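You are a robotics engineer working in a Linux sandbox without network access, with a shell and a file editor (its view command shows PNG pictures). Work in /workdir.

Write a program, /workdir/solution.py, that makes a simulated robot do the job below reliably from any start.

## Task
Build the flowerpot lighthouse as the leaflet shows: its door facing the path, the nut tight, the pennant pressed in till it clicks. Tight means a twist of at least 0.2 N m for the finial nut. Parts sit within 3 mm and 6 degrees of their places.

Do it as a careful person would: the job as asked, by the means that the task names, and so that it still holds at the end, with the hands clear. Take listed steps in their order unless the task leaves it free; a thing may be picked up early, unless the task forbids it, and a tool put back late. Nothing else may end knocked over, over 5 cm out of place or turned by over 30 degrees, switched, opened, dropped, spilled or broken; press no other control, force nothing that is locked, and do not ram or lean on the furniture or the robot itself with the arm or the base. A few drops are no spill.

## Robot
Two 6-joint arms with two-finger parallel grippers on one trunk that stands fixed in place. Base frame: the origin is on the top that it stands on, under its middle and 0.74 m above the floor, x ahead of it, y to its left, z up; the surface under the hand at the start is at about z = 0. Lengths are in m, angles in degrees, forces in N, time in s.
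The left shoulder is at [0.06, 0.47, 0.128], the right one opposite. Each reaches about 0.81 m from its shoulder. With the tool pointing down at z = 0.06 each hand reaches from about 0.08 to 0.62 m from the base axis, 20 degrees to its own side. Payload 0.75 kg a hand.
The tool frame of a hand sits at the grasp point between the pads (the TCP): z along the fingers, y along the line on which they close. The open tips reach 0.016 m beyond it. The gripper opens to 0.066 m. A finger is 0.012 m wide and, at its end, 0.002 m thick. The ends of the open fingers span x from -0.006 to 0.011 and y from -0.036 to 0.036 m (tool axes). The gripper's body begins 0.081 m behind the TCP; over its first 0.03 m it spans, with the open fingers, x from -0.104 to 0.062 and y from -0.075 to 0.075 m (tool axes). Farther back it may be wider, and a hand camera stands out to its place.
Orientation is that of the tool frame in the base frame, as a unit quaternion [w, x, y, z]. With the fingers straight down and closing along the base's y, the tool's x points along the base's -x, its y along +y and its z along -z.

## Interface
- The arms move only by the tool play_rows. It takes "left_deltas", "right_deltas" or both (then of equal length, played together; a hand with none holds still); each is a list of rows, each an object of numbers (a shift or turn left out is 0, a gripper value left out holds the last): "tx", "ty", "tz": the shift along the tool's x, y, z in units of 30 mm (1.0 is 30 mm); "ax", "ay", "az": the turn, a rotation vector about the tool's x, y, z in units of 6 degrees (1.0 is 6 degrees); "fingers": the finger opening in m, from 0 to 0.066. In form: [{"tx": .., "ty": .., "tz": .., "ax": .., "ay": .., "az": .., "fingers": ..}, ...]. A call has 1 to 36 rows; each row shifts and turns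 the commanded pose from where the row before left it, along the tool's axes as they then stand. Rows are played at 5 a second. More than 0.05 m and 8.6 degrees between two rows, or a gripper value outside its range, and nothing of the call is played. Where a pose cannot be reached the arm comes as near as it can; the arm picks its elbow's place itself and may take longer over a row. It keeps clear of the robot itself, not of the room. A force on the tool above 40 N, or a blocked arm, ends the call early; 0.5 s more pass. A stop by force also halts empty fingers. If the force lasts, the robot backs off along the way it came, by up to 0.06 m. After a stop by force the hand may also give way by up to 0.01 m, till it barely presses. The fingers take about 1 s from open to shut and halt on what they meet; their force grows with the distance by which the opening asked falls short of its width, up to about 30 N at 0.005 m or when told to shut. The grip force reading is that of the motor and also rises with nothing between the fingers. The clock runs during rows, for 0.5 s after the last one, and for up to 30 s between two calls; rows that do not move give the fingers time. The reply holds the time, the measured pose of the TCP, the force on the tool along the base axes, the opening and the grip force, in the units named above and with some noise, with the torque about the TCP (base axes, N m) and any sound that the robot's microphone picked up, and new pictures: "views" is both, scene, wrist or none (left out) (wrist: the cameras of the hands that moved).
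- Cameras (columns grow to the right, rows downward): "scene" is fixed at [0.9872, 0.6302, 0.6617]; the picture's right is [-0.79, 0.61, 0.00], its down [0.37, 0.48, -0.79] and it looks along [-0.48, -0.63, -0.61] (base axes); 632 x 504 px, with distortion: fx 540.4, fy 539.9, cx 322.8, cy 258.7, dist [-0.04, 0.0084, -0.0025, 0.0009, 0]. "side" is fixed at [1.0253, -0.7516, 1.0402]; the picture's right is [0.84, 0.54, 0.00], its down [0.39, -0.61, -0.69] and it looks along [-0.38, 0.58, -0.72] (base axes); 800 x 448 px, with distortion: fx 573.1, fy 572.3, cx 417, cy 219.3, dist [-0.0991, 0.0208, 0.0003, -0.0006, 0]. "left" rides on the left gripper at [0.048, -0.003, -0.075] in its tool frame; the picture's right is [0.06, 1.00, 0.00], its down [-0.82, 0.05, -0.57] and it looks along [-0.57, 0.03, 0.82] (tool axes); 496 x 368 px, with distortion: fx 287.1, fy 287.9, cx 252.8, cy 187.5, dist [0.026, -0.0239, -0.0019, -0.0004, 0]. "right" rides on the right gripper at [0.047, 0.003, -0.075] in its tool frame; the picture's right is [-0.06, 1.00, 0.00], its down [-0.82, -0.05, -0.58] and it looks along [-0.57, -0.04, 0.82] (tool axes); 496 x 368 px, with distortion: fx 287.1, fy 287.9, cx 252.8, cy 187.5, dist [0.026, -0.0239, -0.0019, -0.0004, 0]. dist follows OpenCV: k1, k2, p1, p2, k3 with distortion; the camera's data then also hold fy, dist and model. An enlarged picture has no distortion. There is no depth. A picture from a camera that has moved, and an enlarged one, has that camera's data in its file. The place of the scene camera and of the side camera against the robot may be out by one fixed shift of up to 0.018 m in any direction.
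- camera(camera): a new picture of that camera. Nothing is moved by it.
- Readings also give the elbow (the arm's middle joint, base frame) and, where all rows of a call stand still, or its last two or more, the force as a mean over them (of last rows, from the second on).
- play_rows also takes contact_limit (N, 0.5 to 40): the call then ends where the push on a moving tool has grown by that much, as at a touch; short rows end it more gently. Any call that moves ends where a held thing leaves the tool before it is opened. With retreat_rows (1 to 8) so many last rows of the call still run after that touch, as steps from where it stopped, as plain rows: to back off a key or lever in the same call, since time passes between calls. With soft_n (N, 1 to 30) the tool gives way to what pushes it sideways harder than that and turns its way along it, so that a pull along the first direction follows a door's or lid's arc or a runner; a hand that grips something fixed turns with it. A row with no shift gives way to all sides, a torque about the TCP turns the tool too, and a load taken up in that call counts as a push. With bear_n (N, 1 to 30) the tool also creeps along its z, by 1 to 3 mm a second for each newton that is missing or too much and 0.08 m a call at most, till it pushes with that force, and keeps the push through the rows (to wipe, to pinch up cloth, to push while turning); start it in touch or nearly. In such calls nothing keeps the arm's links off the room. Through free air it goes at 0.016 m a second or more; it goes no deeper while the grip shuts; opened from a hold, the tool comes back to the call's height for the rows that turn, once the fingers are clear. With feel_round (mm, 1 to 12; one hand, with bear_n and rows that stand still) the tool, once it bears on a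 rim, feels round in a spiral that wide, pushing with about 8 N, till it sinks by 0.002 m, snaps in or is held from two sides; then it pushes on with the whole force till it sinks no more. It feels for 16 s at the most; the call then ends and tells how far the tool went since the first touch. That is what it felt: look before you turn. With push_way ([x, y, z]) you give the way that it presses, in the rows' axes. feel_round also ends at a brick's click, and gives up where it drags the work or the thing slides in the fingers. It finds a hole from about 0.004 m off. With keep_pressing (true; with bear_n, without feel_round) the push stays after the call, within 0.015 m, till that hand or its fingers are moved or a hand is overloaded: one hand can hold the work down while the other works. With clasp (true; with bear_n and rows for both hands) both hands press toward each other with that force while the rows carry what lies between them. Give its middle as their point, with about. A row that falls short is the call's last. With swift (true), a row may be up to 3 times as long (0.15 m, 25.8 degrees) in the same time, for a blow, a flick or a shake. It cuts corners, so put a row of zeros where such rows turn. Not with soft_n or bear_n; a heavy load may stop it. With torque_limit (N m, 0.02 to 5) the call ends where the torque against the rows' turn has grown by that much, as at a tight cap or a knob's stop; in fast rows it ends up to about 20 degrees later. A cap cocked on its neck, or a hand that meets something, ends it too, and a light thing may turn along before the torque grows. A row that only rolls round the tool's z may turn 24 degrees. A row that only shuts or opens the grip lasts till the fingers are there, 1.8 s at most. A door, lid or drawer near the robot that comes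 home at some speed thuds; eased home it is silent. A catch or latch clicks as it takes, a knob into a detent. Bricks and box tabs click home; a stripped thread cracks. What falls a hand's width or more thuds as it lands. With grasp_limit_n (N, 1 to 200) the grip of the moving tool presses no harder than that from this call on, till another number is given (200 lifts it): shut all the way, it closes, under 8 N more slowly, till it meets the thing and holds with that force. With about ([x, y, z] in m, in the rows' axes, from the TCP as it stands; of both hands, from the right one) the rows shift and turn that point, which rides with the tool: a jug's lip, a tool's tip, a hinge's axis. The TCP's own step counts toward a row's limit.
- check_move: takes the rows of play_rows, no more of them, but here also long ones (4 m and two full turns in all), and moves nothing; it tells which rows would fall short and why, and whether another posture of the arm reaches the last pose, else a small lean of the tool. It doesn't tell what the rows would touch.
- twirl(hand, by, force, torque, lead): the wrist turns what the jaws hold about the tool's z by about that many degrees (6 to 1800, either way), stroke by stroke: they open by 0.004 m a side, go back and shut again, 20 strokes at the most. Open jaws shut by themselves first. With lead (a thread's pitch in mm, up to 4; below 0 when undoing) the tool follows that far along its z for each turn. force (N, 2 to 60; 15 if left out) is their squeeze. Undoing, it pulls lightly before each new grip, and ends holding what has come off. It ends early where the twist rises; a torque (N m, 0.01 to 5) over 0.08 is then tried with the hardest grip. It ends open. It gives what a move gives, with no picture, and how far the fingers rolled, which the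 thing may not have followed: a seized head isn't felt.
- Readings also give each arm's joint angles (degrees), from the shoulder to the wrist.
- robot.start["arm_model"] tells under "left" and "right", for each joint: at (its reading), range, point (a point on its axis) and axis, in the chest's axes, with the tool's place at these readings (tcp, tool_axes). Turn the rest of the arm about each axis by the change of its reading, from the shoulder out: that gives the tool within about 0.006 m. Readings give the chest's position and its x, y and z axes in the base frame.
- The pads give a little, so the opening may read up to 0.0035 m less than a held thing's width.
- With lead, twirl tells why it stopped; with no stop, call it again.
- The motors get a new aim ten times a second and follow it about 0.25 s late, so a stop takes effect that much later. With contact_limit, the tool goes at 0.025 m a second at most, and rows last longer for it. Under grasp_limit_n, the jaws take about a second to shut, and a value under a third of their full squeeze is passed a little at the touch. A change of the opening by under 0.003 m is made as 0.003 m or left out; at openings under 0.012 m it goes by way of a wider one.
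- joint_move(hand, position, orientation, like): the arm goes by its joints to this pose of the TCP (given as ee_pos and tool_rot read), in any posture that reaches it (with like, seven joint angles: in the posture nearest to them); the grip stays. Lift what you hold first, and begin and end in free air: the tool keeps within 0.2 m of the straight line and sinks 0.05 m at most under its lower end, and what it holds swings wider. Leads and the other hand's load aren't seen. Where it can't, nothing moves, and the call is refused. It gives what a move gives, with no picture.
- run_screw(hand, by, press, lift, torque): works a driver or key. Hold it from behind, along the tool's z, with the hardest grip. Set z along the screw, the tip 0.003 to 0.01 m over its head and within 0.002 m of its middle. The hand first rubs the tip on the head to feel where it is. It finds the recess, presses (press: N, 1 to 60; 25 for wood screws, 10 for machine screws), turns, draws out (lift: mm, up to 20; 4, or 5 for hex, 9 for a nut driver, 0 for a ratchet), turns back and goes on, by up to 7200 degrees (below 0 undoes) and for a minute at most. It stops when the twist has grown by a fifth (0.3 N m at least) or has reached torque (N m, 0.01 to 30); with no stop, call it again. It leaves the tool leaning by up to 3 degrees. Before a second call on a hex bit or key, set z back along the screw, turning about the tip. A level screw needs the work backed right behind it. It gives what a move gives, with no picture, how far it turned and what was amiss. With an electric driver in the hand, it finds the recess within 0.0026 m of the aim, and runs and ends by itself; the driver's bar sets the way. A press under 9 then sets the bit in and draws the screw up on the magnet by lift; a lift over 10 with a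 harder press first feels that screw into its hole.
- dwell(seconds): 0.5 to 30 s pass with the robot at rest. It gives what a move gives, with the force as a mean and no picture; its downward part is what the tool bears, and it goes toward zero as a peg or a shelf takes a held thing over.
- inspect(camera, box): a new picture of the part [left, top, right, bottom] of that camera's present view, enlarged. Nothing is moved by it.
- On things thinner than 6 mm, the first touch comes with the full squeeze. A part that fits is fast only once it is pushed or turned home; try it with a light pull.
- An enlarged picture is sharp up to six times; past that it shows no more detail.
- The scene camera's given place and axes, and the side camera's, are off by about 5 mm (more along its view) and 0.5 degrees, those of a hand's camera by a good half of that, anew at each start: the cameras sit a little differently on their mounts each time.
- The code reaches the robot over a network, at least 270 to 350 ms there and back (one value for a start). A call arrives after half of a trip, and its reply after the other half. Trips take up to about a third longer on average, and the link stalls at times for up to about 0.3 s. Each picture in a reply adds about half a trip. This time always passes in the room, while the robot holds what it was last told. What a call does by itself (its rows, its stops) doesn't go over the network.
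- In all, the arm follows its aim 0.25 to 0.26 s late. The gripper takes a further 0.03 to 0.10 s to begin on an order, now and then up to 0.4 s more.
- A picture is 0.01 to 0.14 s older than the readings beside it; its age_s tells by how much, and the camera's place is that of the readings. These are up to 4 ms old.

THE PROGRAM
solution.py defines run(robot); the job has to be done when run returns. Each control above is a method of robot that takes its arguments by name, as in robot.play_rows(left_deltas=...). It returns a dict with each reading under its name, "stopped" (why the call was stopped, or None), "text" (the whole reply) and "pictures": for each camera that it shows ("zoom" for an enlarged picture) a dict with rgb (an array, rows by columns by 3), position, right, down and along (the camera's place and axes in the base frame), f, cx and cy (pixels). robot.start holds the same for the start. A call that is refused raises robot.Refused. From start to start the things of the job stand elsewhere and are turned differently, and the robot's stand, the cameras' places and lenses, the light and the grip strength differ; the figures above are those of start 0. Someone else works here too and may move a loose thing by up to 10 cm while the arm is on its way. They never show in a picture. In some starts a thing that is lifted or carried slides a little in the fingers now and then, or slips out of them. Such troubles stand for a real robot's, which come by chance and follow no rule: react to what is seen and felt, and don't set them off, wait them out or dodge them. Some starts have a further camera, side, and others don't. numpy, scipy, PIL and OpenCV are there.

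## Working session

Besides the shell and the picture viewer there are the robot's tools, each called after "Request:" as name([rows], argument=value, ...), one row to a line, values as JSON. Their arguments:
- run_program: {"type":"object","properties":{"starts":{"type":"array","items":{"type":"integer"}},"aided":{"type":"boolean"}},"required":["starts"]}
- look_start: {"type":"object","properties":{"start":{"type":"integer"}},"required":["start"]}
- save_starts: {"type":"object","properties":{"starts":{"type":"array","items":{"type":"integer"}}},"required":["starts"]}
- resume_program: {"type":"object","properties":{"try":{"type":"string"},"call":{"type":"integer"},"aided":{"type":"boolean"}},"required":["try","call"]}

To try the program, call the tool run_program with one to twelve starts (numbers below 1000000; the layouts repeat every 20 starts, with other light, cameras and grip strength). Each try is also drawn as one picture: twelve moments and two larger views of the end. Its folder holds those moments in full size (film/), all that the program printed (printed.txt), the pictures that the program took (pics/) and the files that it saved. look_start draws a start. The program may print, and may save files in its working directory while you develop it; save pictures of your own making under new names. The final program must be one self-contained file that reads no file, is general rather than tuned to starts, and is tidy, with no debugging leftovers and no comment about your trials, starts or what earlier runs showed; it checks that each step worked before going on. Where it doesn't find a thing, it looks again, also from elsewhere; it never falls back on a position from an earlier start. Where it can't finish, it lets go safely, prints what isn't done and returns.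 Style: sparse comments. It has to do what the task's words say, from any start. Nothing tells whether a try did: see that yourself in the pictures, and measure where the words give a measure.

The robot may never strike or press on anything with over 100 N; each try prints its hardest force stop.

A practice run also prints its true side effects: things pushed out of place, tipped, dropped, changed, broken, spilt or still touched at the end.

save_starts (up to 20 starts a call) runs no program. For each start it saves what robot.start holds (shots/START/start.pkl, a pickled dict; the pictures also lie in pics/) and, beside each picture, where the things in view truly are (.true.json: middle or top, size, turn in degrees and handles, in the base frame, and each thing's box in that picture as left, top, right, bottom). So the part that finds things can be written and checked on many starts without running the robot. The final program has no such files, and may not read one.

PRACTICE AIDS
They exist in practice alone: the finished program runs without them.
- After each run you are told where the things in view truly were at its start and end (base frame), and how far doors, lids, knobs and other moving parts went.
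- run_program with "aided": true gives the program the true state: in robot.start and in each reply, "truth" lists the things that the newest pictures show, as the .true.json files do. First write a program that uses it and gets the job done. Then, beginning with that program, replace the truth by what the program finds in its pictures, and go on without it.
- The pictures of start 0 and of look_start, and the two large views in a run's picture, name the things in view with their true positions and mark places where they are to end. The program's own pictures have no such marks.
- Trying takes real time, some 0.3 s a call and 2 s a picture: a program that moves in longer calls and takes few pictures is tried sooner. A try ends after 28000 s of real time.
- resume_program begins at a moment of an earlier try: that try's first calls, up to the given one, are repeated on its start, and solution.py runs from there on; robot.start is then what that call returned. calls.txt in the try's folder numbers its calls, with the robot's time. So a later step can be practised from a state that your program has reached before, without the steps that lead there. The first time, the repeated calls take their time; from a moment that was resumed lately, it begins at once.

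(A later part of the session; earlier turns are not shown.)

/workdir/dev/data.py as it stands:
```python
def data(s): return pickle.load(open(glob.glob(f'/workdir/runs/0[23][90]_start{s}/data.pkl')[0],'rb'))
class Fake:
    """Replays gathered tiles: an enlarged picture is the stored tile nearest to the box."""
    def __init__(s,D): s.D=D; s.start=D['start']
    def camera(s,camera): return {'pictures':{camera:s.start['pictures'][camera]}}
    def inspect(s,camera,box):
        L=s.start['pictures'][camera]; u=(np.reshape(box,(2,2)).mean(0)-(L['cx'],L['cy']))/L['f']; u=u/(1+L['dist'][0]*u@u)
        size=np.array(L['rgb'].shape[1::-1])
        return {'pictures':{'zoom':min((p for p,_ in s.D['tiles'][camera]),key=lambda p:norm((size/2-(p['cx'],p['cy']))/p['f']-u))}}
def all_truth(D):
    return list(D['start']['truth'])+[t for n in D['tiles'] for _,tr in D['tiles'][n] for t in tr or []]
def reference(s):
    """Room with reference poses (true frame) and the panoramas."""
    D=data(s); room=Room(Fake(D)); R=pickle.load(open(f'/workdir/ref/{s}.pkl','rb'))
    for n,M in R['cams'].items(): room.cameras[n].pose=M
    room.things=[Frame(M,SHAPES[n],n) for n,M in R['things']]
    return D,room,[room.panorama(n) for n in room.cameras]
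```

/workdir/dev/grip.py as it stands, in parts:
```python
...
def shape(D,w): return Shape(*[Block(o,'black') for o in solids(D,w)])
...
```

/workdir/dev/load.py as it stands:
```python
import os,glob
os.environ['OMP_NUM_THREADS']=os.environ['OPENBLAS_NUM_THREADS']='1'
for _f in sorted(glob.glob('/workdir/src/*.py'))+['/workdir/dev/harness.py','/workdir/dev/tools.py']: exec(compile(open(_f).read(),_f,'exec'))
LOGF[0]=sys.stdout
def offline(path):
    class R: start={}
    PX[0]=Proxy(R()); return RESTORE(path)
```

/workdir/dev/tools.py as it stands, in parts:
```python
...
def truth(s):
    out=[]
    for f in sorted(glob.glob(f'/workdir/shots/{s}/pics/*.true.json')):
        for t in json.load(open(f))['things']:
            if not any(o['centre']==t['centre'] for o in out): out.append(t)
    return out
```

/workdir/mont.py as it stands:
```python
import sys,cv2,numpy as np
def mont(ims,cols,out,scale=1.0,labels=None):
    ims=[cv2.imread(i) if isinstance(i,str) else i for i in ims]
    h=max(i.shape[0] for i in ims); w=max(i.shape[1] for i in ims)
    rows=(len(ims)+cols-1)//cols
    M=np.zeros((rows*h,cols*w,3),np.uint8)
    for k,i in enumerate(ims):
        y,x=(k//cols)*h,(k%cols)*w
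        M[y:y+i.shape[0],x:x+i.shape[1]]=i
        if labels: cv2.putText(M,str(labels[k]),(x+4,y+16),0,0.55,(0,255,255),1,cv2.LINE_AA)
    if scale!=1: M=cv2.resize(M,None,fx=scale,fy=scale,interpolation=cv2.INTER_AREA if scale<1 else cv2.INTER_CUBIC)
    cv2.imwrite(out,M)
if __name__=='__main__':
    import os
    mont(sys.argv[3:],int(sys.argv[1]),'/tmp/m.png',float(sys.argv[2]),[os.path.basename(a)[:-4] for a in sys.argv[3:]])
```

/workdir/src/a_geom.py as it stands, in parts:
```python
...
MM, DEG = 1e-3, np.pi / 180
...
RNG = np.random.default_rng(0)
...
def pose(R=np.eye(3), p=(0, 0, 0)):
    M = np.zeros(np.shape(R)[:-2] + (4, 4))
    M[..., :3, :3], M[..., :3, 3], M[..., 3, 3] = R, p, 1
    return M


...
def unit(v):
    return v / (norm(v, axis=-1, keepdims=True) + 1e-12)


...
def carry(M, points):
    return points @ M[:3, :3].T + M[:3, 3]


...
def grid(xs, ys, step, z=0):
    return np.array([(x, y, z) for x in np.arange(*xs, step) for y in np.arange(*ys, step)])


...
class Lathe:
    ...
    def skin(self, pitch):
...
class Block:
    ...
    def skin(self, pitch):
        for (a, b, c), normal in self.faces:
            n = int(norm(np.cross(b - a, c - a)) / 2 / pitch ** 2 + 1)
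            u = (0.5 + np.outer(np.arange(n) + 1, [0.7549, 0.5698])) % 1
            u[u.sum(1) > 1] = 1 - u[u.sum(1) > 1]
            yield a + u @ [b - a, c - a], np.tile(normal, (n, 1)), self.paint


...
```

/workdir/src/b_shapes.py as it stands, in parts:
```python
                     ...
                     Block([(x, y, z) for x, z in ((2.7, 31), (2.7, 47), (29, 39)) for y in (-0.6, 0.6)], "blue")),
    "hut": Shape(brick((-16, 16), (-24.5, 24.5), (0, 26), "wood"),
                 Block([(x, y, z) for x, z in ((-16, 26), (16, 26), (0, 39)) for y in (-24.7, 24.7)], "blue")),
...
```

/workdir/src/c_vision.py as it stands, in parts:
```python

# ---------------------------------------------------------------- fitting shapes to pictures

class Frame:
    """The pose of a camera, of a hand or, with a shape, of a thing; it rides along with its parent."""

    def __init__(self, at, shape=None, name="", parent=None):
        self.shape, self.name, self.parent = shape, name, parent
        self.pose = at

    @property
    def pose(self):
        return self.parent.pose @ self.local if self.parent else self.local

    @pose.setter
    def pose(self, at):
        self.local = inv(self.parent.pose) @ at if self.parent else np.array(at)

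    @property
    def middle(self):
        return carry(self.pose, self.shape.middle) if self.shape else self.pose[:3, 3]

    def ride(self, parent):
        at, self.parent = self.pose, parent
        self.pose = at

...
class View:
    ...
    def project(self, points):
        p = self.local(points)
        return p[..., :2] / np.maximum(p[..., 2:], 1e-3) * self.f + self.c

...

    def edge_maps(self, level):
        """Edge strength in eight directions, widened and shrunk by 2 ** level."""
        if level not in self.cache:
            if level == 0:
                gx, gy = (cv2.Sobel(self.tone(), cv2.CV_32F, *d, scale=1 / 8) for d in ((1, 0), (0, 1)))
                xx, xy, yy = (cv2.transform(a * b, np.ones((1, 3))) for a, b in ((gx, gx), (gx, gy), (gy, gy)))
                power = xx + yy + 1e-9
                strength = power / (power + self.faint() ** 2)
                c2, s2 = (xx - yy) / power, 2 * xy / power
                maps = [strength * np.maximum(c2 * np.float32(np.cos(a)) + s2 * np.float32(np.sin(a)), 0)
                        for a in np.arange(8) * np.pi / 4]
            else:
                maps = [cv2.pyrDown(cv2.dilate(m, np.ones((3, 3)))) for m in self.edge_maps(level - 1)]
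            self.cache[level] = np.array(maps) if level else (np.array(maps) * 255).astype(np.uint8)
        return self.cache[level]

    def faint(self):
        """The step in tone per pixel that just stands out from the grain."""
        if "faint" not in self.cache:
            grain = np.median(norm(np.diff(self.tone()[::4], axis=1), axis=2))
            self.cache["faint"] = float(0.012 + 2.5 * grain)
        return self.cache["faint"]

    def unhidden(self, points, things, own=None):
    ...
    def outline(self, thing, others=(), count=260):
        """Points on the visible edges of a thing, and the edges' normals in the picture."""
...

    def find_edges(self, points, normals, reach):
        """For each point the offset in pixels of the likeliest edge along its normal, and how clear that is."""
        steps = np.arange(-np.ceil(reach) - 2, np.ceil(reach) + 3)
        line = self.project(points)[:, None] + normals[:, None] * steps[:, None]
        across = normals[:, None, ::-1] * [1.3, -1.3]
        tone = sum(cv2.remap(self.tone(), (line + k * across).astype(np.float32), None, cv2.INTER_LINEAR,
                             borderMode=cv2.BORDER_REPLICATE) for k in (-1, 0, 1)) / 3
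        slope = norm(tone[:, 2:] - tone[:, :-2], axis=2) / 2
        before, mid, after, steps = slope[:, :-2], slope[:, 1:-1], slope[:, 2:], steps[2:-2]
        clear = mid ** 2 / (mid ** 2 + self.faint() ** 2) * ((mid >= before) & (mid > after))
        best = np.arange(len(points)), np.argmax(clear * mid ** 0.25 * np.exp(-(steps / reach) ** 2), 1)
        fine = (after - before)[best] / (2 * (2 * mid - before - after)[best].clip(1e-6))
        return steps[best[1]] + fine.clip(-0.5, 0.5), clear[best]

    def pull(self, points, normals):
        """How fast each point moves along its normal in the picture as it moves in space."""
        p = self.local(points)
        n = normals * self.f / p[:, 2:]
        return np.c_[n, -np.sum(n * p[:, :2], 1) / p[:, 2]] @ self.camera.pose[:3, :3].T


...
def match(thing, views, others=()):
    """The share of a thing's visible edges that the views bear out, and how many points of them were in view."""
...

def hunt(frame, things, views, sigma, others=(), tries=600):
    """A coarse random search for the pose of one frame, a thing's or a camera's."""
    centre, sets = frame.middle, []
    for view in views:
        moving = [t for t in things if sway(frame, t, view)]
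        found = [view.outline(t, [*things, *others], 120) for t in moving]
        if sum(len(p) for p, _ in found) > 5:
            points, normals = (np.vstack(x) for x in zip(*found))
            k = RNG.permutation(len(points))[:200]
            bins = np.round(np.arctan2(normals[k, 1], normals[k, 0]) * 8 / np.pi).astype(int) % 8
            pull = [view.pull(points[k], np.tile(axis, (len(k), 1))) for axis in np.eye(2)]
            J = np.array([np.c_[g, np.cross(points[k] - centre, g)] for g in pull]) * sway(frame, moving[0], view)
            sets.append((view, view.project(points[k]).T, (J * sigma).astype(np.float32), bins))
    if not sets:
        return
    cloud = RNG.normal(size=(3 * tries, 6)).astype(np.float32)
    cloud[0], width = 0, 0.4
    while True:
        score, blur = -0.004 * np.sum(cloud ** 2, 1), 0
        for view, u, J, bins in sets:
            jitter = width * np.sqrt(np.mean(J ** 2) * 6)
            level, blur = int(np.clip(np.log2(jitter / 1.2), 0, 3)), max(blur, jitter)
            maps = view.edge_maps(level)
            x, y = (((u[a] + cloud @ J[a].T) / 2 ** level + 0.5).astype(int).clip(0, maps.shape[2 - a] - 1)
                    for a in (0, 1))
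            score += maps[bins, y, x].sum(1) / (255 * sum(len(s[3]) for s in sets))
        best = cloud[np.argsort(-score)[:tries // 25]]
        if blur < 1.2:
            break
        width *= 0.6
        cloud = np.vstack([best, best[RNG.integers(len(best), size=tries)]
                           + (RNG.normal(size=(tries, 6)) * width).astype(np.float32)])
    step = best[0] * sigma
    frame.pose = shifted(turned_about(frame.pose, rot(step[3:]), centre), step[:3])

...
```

```bash
cd /workdir; cat > /tmp/a.py <<'E'
exec(open('/workdir/dev/load.py').read())
for s in range(20):
    A=pickle.load(open(f'shots/{s}/start.pkl','rb')); B=pickle.load(open(f'shots/{900020+s}/start.pkl','rb'))
    ta={t['name']:t['centre'] for t in truth(s)}; tb={t['name']:t['centre'] for t in truth(900020+s)}
    print(s,*[np.array(X['pictures'][c]['position']) for c in('scene','side') for X in (A,B)],B['pictures']['scene']['rgb'].shape,B['pictures']['side']['rgb'].shape,ta.get('lighthouse base'),tb.get('lighthouse base'))
E
python3 /tmp/a.py; python3 mont.py 5 0.45 shots/9000??/pics/000_scene.png
```

```text
0 [0.99 0.63 0.66] [ 1.07 -0.68  1.08] [ 1.03 -0.75  1.04] [0.81 0.46 0.92] (504, 632, 3) (448, 800, 3) [0.569, -0.017, 0.116] [0.569, -0.017, 0.116]
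1 [1.   0.58 1.3 ] [1.38 1.05 1.23] [ 1.05 -0.75  0.87] [ 0.94 -0.64  0.81] (504, 632, 3) (448, 800, 3) [0.525, -0.007, 0.116] [0.525, -0.007, 0.116]
2 [ 0.89 -0.52  0.86] [0.97 0.98 0.81] [0.93 0.52 0.86] [ 1.04 -0.47  1.16] (504, 632, 3) (448, 800, 3) [0.547, 0.014, 0.116] [0.547, 0.014, 0.116]
3 [ 0.81 -0.57  1.  ] [ 1.47 -0.78  1.11] [0.98 1.21 0.95] [0.8  0.89 0.9 ] (504, 632, 3) (448, 800, 3) [0.543, -0.099, 0.116] [0.543, -0.099, 0.116]
4 [1.   0.81 1.  ] [ 1.08 -1.    0.93] [ 1.07 -0.62  0.78] [1.08 0.53 1.19] (504, 632, 3) (448, 800, 3) [0.553, -0.099, 0.116] [0.553, -0.099, 0.116]
5 [1.32 0.79 0.93] [0.89 0.47 0.97] [ 0.96 -0.75  0.9 ] [ 0.99 -0.6   0.99] (504, 632, 3) (448, 800, 3) [0.51, 0.0, 0.116] [0.51, 0.0, 0.116]
6 [1.06 0.69 0.63] [1.21 0.79 0.81] [ 1.04 -0.69  0.63] [ 0.92 -0.66  0.8 ] (504, 632, 3) (448, 800, 3) [0.552, -0.008, 0.116] [0.552, -0.008, 0.116]
7 [ 0.98 -0.77  0.62] [ 0.86 -0.7   0.79] [0.8  0.7  0.62] [0.97 0.93 0.85] (504, 632, 3) (448, 800, 3) [0.477, -0.095, 0.116] [0.477, -0.095, 0.116]
8 [0.79 0.67 0.66] [0.72 0.62 0.76] [ 0.92 -0.67  0.88] [ 1.02 -0.74  0.76] (504, 632, 3) (448, 800, 3) [0.487, -0.095, 0.116] [0.487, -0.095, 0.116]
9 [0.87 0.56 0.71] [ 0.84 -0.9   1.12] [ 0.86 -0.84  0.63] [1.02 0.79 0.94] (504, 632, 3) (448, 800, 3) [0.528, -0.109, 0.116] [0.528, -0.109, 0.116]
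10 [0.98 0.54 0.72] [0.89 0.63 0.69] [ 0.82 -0.56  0.78] [ 0.67 -0.56  0.83] (504, 632, 3) (448, 800, 3) [0.497, -0.003, 0.116] [0.497, -0.003, 0.116]
11 [ 0.96 -0.7   0.72] [1.18 0.63 1.01] [ 1.3  -1.2   1.16] [ 0.84 -0.61  0.88] (504, 632, 3) (448, 800, 3) [0.472, -0.104, 0.116] [0.472, -0.104, 0.116]
12 [1.06 0.62 1.09] [1.   0.93 0.83] [ 1.11 -0.88  1.35] [1.   0.25 1.  ] (504, 632, 3) (448, 800, 3) [0.538, -0.1, 0.116] [0.538, -0.1, 0.116]
13 [1.15 0.96 1.17] [0.81 0.6  0.68] [ 0.98 -0.53  0.93] [1.52 0.96 0.99] (504, 632, 3) (448, 800, 3) [0.476, -0.087, 0.116] [0.476, -0.087, 0.116]
14 [0.83 0.65 0.68] [0.88 0.36 1.01] [ 0.86 -0.58  0.88] [ 1.13 -0.82  1.29] (504, 632, 3) (448, 800, 3) [0.471, -0.038, 0.116] [0.471, -0.038, 0.116]
15 [1.14 0.48 0.67] [ 0.71 -0.63  0.92] [ 1.01 -1.09  0.85] [ 1.26 -1.04  1.39] (504, 632, 3) (448, 800, 3) [0.502, -0.1, 0.116] [0.502, -0.1, 0.116]
16 [ 0.78 -0.67  0.8 ] [ 0.76 -0.54  0.92] [ 0.95 -1.2   1.3 ] [1.14 0.52 1.2 ] (504, 632, 3) (448, 800, 3) [0.537, -0.012, 0.116] [0.537, -0.012, 0.116]
17 [ 0.86 -0.46  0.89] [ 1.05 -0.33  0.88] [0.78 0.63 0.89] [0.82 0.72 0.8 ] (504, 632, 3) (448, 800, 3) [0.57, 0.045, 0.116] [0.57, 0.045, 0.116]
18 [ 0.79 -0.68  0.8 ] [0.96 0.69 0.7 ] [0.93 0.62 0.8 ] [ 0.93 -0.43  0.95] (504, 632, 3) (448, 800, 3) [0.529, 0.008, 0.116] [0.529, 0.008, 0.116]
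19 [0.93 0.45 0.83] [ 1.07 -0.67  0.83] [ 0.95 -0.56  0.89] [1.15 0.85 0.78] (504, 632, 3) (448, 800, 3) [0.578, -0.087, 0.116] [0.578, -0.087, 0.116]
```

View /tmp/m.png

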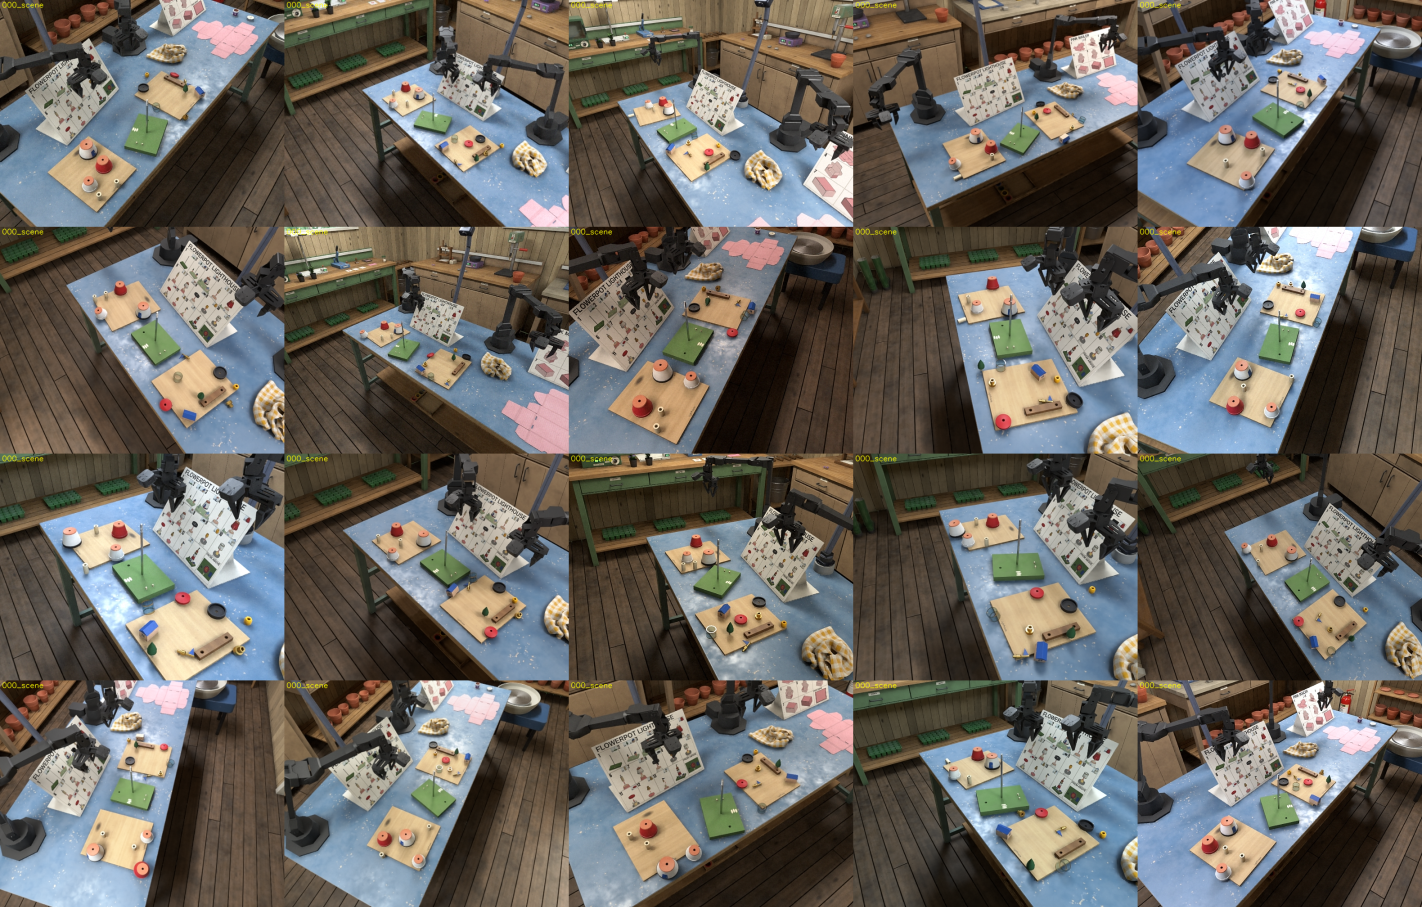

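```bash
cd /workdir; cat > dev/colours.py <<'E'
exec(open('/workdir/dev/load.py').read()); exec(open('/workdir/dev/data.py').read())
out=[]
for s in range(20):
    D,room,views=reference(s)
    for v in views:
        rgb=cv2.GaussianBlur(v.rgb.astype(np.float32),(0,0),1.0); rec={}
        for t in room.things:
            if t.name=='leaflet' or match(t,views,room.things)[0]<0.55: continue
            p,n,paint=t.shape.skin(1.5*MM if t.shape.size<0.08 else 8*MM); p=carry(t.pose,p); n=n@t.pose[:3,:3].T
            k=np.flatnonzero(np.sum(n*unit(v.eye-p),1)>0.25); k=k[v.unhidden(p[k],room.things,t)]
            u=v.project(p[k]).round().astype(int); c=rgb[u[:,1],u[:,0]]
            for q in set(paint[k]): rec.setdefault((t.name,q),[]).append(np.c_[c,n[k,2]][paint[k]==q])
        g=grid((0.3,0.68),(-0.5,0.42),0.008); g=g[v.unhidden(g,room.things)]; u=v.project(g).round().astype(int); rec['table','table']=[np.c_[rgb[u[:,1],u[:,0]],np.ones(len(u))]]
        out.append((s,{k:np.vstack(x) for k,x in rec.items()}))
pickle.dump(out,open('/workdir/ref/colours.pkl','wb'))
E
time python3 dev/colours.py; cat > /tmp/a.py <<'E'
import pickle,numpy as np
np.set_printoptions(precision=2,suppress=True,linewidth=200)
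O=pickle.load(open('/workdir/ref/colours.pkl','rb'))
def tone(c):
    l=np.log(c[:,:3]+10); return np.c_[l.mean(1),l[:,0]-l[:,1],(l[:,0]+l[:,1])/2-l[:,2]]
keys=sorted({k for s,r in O for k in r})
for k in keys:
    m=np.array([np.median(tone(r[k]),0) for s,r in O if k in r and len(r[k])>10]); 
    if len(m)<3: continue
    w=np.array([1.48*np.median(abs(tone(r[k])-np.median(tone(r[k]),0)),0) for s,r in O if k in r and len(r[k])>10])
    print(k,len(m),m.mean(0),'between',m.std(0),'within',w.mean(0))
E
python3 /tmp/a.py; python3 -c "import matplotlib; print(matplotlib.__version__)"
```

```text
('base', np.str_('cream')) 40 [5.24 0.01 0.21] between [0.13 0.03 0.05] within [0.32 0.03 0.09]
('base', np.str_('green')) 40 [ 4.87 -0.23  0.32] between [0.11 0.04 0.05] within [0.07 0.02 0.02]
('base', np.str_('steel')) 40 [ 4.65 -0.08  0.09] between [0.11 0.08 0.06] within [0.2  0.15 0.16]
('bead', np.str_('yellow')) 40 [4.56 0.32 1.33] between [0.14 0.05 0.14] within [0.38 0.07 0.47]
('board', np.str_('wood')) 34 [5.25 0.13 0.32] between [0.11 0.04 0.05] within [0.08 0.02 0.02]
('hut', np.str_('blue')) 39 [ 4.67 -0.42 -0.76] between [0.2  0.1  0.12] within [0.1  0.05 0.05]
('hut', np.str_('wood')) 40 [4.84 0.17 0.27] between [0.3  0.06 0.09] within [0.14 0.03 0.05]
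('large', np.str_('black')) 40 [3.92 0.09 0.16] between [0.23 0.08 0.13] within [0.4  0.07 0.16]
('large', np.str_('clay')) 40 [5.19 0.35 0.39] between [0.1  0.06 0.05] within [0.07 0.06 0.06]
('large', np.str_('white')) 40 [5.18 0.02 0.05] between [0.18 0.05 0.06] within [0.23 0.03 0.05]
('medium', np.str_('clay')) 40 [5.18 0.38 0.43] between [0.11 0.07 0.06] within [0.01 0.01 0.01]
('medium', np.str_('red')) 40 [4.22 1.12 0.59] between [0.13 0.06 0.08] within [0.2  0.16 0.08]
('nut', np.str_('brass')) 40 [4.55 0.25 0.74] between [0.21 0.06 0.15] within [0.38 0.13 0.38]
('pennant', np.str_('blue')) 40 [ 4.86 -0.26 -0.57] between [0.13 0.09 0.12] within [0.04 0.06 0.08]
('pennant', np.str_('brass')) 40 [4.71 0.2  0.64] between [0.2  0.06 0.11] within [0.4  0.1  0.26]
('roof', np.str_('red')) 40 [4.72 0.96 0.44] between [0.15 0.07 0.05] within [0.16 0.16 0.07]
('saucer', np.str_('black')) 40 [ 4.17  0.01 -0.01] between [0.19 0.04 0.06] within [0.45 0.02 0.03]
('small', np.str_('clay')) 40 [5.15 0.39 0.44] between [0.12 0.06 0.05] within [0.02 0.01 0.01]
('small', np.str_('white')) 40 [5.18 0.02 0.04] between [0.14 0.04 0.05] within [0.3  0.02 0.04]
('spacer', np.str_('cream')) 40 [5.03 0.1  0.27] between [0.15 0.05 0.08] within [0.34 0.07 0.12]
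('table', 'table') 40 [ 5.15 -0.12 -0.18] between [0.11 0.05 0.06] within [0.17 0.09 0.11]
('tree', np.str_('brown')) 21 [3.91 0.18 0.41] between [0.24 0.12 0.12] within [0.31 0.09 0.09]
('tree', np.str_('cream')) 35 [4.64 0.12 0.3 ] between [0.27 0.08 0.11] within [0.21 0.03 0.05]
('tree', np.str_('pine')) 40 [ 4.09 -0.41  0.17] between [0.15 0.07 0.07] within [0.22 0.07 0.06]
('tube', np.str_('brass')) 40 [4.71 0.03 0.21] between [0.22 0.08 0.17] within [0.29 0.13 0.25]
('tube', np.str_('glass')) 40 [ 4.83 -0.05  0.08] between [0.15 0.12 0.21] within [0.23 0.08 0.13]
real	0m26.249s
user	0m25.233s
sys	0m0.940s
Traceback (most recent call last):
  File "<string>", line 1, in <module>
    import matplotlib; print(matplotlib.__version__)
    ^^^^^^^^^^^^^^^^^
ModuleNotFoundError: No module named 'matplotlib'
```

```bash
cd /workdir; cat > /tmp/a.py <<'E'
import pickle,numpy as np
np.set_printoptions(precision=2,suppress=True,linewidth=200)
O=pickle.load(open('/workdir/ref/colours.pkl','rb'))
def tone(c):
    l=np.log(c[:,:3]+10); return np.c_[l.mean(1),l[:,0]-l[:,1],(l[:,0]+l[:,1])/2-l[:,2]]
P={}
for s,r in O:
    for (n,q),c in r.items():
        if len(c)>10 and (n,q) not in(('base','cream'),('large','black'),('tree','cream'),('tube','brass')): P.setdefault(str(q)+('_hut' if n=='hut' else ''),[]).append(tone(c[np.random.randint(len(c),size=100)]))
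for q,x in P.items():
    x=np.vstack(x); lo,m,hi=np.percentile(x,[12,50,88],axis=0); print(q,(lo+hi)/2,(hi-lo)/2.35, np.corrcoef(x.T)[np.triu_indices(3,1)])
E
python3 /tmp/a.py
```

```text
steel [ 4.75 -0.1   0.16] [0.28 0.14 0.18] [ 0.44 -0.45 -0.41]
green [ 4.68 -0.22  0.31] [0.29 0.05 0.07] [0.41 0.35 0.42]
clay [5.04 0.38 0.43] [0.22 0.08 0.08] [-0.51 -0.25  0.84]
white [5.1  0.03 0.06] [0.33 0.06 0.09] [0.29 0.32 0.95]
red [4.43 1.01 0.52] [0.37 0.2  0.14] [-0.42 -0.54  0.61]
cream [5.05 0.1  0.27] [0.38 0.08 0.15] [-0.56 -0.63  0.96]
black [4.02 0.04 0.08] [0.51 0.08 0.14] [-0.2  -0.19  0.93]
yellow [4.56 0.3  1.23] [0.41 0.11 0.47] [-0.67 -0.29  0.59]
glass [ 4.78 -0.06  0.05] [0.29 0.15 0.25] [0.19 0.19 0.96]
wood_hut [4.77 0.15 0.22] [0.34 0.09 0.15] [0.09 0.12 0.94]
blue_hut [ 4.64 -0.38 -0.7 ] [0.25 0.14 0.16] [0.49 0.5  0.98]
pine [ 4.06 -0.34  0.18] [0.27 0.14 0.11] [ 0.24 -0.22  0.56]
brass [4.75 0.2  0.65] [0.48 0.13 0.35] [-0.63 -0.66  0.92]
blue [ 4.82 -0.21 -0.47] [0.21 0.13 0.19] [0.16 0.19 0.97]
wood [5.08 0.14 0.32] [0.25 0.05 0.07] [-0.43 -0.36  0.83]
table [ 5.1  -0.03  0.03] [0.22 0.15 0.26] [0.16 0.15 0.96]
brown [3.96 0.14 0.4 ] [0.39 0.16 0.14] [-0.01 -0.22  0.76]
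```

```bash
cd /workdir; sed -i 's/return np.c_\[l.mean(1),.*/return np.c_[l.mean(1),l[:,0]-l[:,2],2*l[:,1]-l[:,0]-l[:,2]]/; s/        if len(c)>10 and/        if n=="table": c=c[c[:,2]>c[:,0]-5]\n        if len(c)>10 and/' /tmp/a.py; python3 /tmp/a.py
```

```text
steel [4.73 0.07 0.38] [0.27 0.16 0.33] [-0.28 -0.52  0.49]
green [4.68 0.19 0.65] [0.29 0.09 0.05] [ 0.4  -0.08  0.2 ]
clay [ 5.04  0.62 -0.15] [0.22 0.12 0.06] [-0.36  0.6  -0.58]
white [5.11 0.07 0.02] [0.33 0.11 0.03] [0.32 0.18 0.39]
red [ 4.43  1.02 -1.  ] [0.38 0.22 0.23] [-0.54  0.21 -0.52]
cream [5.05 0.31 0.12] [0.38 0.19 0.04] [-0.64 -0.56  0.63]
black [ 4.04  0.1  -0.  ] [0.5  0.18 0.05] [-0.22 -0.07  0.52]
yellow [4.55 1.38 0.8 ] [0.41 0.52 0.4 ] [-0.36 -0.07  0.9 ]
glass [4.79 0.01 0.15] [0.28 0.32 0.07] [0.21 0.09 0.52]
wood_hut [ 4.76  0.29 -0.  ] [0.34 0.2  0.05] [0.11 0.13 0.62]
blue_hut [ 4.63 -0.89 -0.13] [0.26 0.23 0.06] [ 0.47 -0.33 -0.68]
pine [4.06 0.01 0.68] [0.27 0.16 0.17] [-0.02 -0.42 -0.4 ]
brass [4.75 0.75 0.33] [0.48 0.41 0.17] [-0.65 -0.55  0.87]
blue [ 4.82 -0.59 -0.17] [0.2  0.25 0.04] [0.16 0.11 0.28]
wood [5.09 0.39 0.11] [0.24 0.09 0.04] [-0.43  0.2  -0.06]
table [ 5.07 -0.27  0.02] [0.21 0.11 0.03] [ 0.12 -0.19 -0.3 ]
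brown [3.98 0.46 0.18] [0.38 0.22 0.14] [-0.19 -0.22 -0.37]
```

```bash
cd /workdir; python3 - <<'E'
import re
p='src/c_vision.py'; s=open(p).read()
s=s.replace('''# ---------------------------------------------------------------- fitting shapes to pictures
''','''# ---------------------------------------------------------------- fitting shapes to pictures

PAINTS = {  # log brightness, red against blue, green against both; then their spreads
    "table": (5.1, -0.24, 0.02, 0.28, 0.16, 0.04), "wood": (5.1, 0.39, 0.11, 0.26, 0.11, 0.045),
    "green": (4.7, 0.19, 0.65, 0.3, 0.11, 0.08), "pine": (4.05, 0, 0.68, 0.3, 0.18, 0.17),
    "clay": (5.05, 0.62, -0.15, 0.25, 0.14, 0.07), "white": (5.1, 0.07, 0.02, 0.35, 0.11, 0.04),
    "red": (4.45, 1.02, -1, 0.38, 0.24, 0.25), "cream": (5.05, 0.3, 0.12, 0.38, 0.17, 0.045),
    "black": (4.0, 0.06, 0, 0.5, 0.16, 0.05), "yellow": (4.55, 1.4, 0.8, 0.41, 0.5, 0.35),
    "birch": (4.8, 0.29, 0.01, 0.36, 0.18, 0.05), "blue": (4.65, -0.82, -0.14, 0.28, 0.25, 0.07),
    "brass": (4.75, 0.8, 0.35, 0.48, 0.36, 0.16), "brown": (4.6, 0.58, 0, 0.35, 0.14, 0.06),
}
LAYER = {paint: 8 + k for k, paint in enumerate(PAINTS)}


@functools.cache
def likeness():
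    """For every colour, at six bits a channel, how likely each paint is."""
    r, g, b = np.log(np.indices((64, 64, 64), np.float32).reshape(3, -1) * 4 + 11.5)
    tone = np.c_[(r + g + b) / 3, r - b, 2 * g - r - b]
    odds = np.array([(1 + np.sum(((tone - p[:3]) / p[3:]) ** 2, 1) / 8) ** -5.5 / np.prod(p[3:]) ** 0.5
                     for p in PAINTS.values()])
    return (255 * np.sqrt(odds / (odds.max(0) + 0.02))).astype(np.uint8)

''')
old=s[s.index('    def edge_maps(self, level):'):s.index('    def faint(self):')]
s=s.replace(old,'''    def layers(self, level):
        """Edge strength in eight directions and the likeness to each paint, shrunk by 2 ** level."""
        if level not in self.cache:
            if level == 0:
                gx, gy = (cv2.Sobel(self.tone(), cv2.CV_32F, *d, scale=1 / 8) for d in ((1, 0), (0, 1)))
                xx, xy, yy = (cv2.transform(a * b, np.ones((1, 3))) for a, b in ((gx, gx), (gx, gy), (gy, gy)))
                power = xx + yy + 1e-9
                strength = 255 * power / (power + self.faint() ** 2)
                c2, s2 = (xx - yy) / power, 2 * xy / power
                maps = [(strength * np.maximum(c2 * float(np.cos(a)) + s2 * float(np.sin(a)), 0)).astype(np.uint8)
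                        for a in np.arange(8) * np.pi / 4]
                colour = (cv2.GaussianBlur(self.rgb, (0, 0), 0.8) >> 2) @ np.array([4096, 64, 1], np.int32)
                maps += [table[colour] for table in likeness()]
            else:
                maps = [cv2.pyrDown(cv2.dilate(m, np.ones((3, 3))) if k < 8 else m)
                        for k, m in enumerate(self.layers(level - 1))]
            self.cache[level] = np.array(maps)
        return self.cache[level]

    def read(self, level, layer, x, y):
        maps = self.layers(level)
        x, y = ((u / 2 ** level + 0.5).astype(np.int32).clip(0, n - 1) for u, n in zip((x, y), maps.shape[:0:-1]))
        return maps[layer, y, x] / np.float32(255)

''')
s=s.replace('''    def find_edges(self,''','''    def painted(self, thing, others=(), count=60):
        """Points on the visible faces of a thing, and the layers of their paints."""
        points, normals, paints = thing.shape.skin(thing.shape.size / 8)
        points, normals = carry(thing.pose, points), normals @ thing.pose[:3, :3].T
        facing = np.sum(normals * unit(self.eye - points), 1) * np.isin(paints, list(PAINTS))
        k = np.flatnonzero(facing > np.arange(len(points)) * 0.618 % 1 * max(facing.clip(0).sum() / count, 1))
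        k = k[self.unhidden(points[k], [thing] + [o for o in others if o is not thing], thing)]
        return points[k], np.array([LAYER[paint] for paint in paints[k]], int)

    def cues(self, thing, others=(), count=120):
        """Points of a thing, and the layers that should be bright where they fall."""
        (edges, normals), (faces, paints) = self.outline(thing, others, count), self.painted(thing, others, count / 3)
        ways = np.round(np.arctan2(normals[:, 1], normals[:, 0]) * 8 / np.pi).astype(int) % 8
        return np.vstack([edges, faces]), np.r_[ways, paints]

    def find_edges(self,''')
old=s[s.index('        found = [view.outline(t, [*things, *others], 120)'):s.index('            pull = [view.pull(points[k], np.tile')]
s=s.replace(old,'''        found = [view.cues(t, [*things, *others]) for t in moving]
        if sum(len(p) for p, _ in found) > 5:
            points, layers = (np.concatenate(x) for x in zip(*found))
            k = RNG.permutation(len(points))[:300]
''')
s=s.replace("(J * sigma).astype(np.float32), bins))","(J * sigma).astype(np.float32), layers[k]))")
old=s[s.index('        for view, u, J, bins in sets:'):s.index('        best = cloud[np.argsort')]
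s=s.replace(old,'''        for view, u, J, layers in sets:
            jitter = width * np.sqrt(np.mean(J ** 2) * 6)
            level, blur = int(np.clip(np.log2(jitter / 1.2), 0, 4)), max(blur, jitter)
            seen = view.read(level, layers, u[0] + cloud @ J[0].T, u[1] + cloud @ J[1].T)
            score += seen.sum(1) / sum(len(s[3]) for s in sets)
''')
s=s.replace('''def hunt(frame''','''def tint(thing, views, others=()):
    """How well the colours of a thing's visible faces are borne out."""
    seen = [np.array([0.5])]
    for view in views:
        points, layers = view.painted(thing, others)
        seen.append(view.read(0, layers, *view.project(points).T))
    return np.concatenate(seen).mean()


def hunt(frame''')
open(p,'w').write(s)
p='src/b_shapes.py'; s=open(p).read()
s=s.replace('(0, 26), "wood")','(0, 26), "birch")')
open(p,'w').write(s)
E
cat > /tmp/a.py <<'E'
exec(open('/workdir/dev/load.py').read()); exec(open('/workdir/dev/data.py').read())
D,room,views=reference(3); v=views[1]; t0=time.time(); L=v.layers(2); print(time.time()-t0)
ims=[]
for p in PAINTS:
    im=cv2.cvtColor(L[LAYER[p]],cv2.COLOR_GRAY2BGR)[:300]; cv2.putText(im,p,(4,20),0,0.7,(0,255,255),2); ims.append(im)
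ims+=[cv2.cvtColor(L[:8].max(0),cv2.COLOR_GRAY2BGR)[:300],cv2.resize(v.rgb[:,:,::-1],L.shape[:0:-1],interpolation=cv2.INTER_AREA)[:300]]
cv2.imwrite('/tmp/m.png',np.vstack([np.hstack(ims[k:k+4]) for k in range(0,16,4)]))
for t in room.things: print(t.name,round(tint(t,views,room.things),2),end='; ')
E
python3 /tmp/a.py
```

```text
0.6597352027893066
base 0.91; large 0.81; medium 0.95; small 0.96; spacer 0.66; spacer 0.76; saucer 0.92; bead 0.82; tube 0.66; roof 0.98; hut 0.84; tree 0.95; nut 0.61; pennant 0.91; 
```

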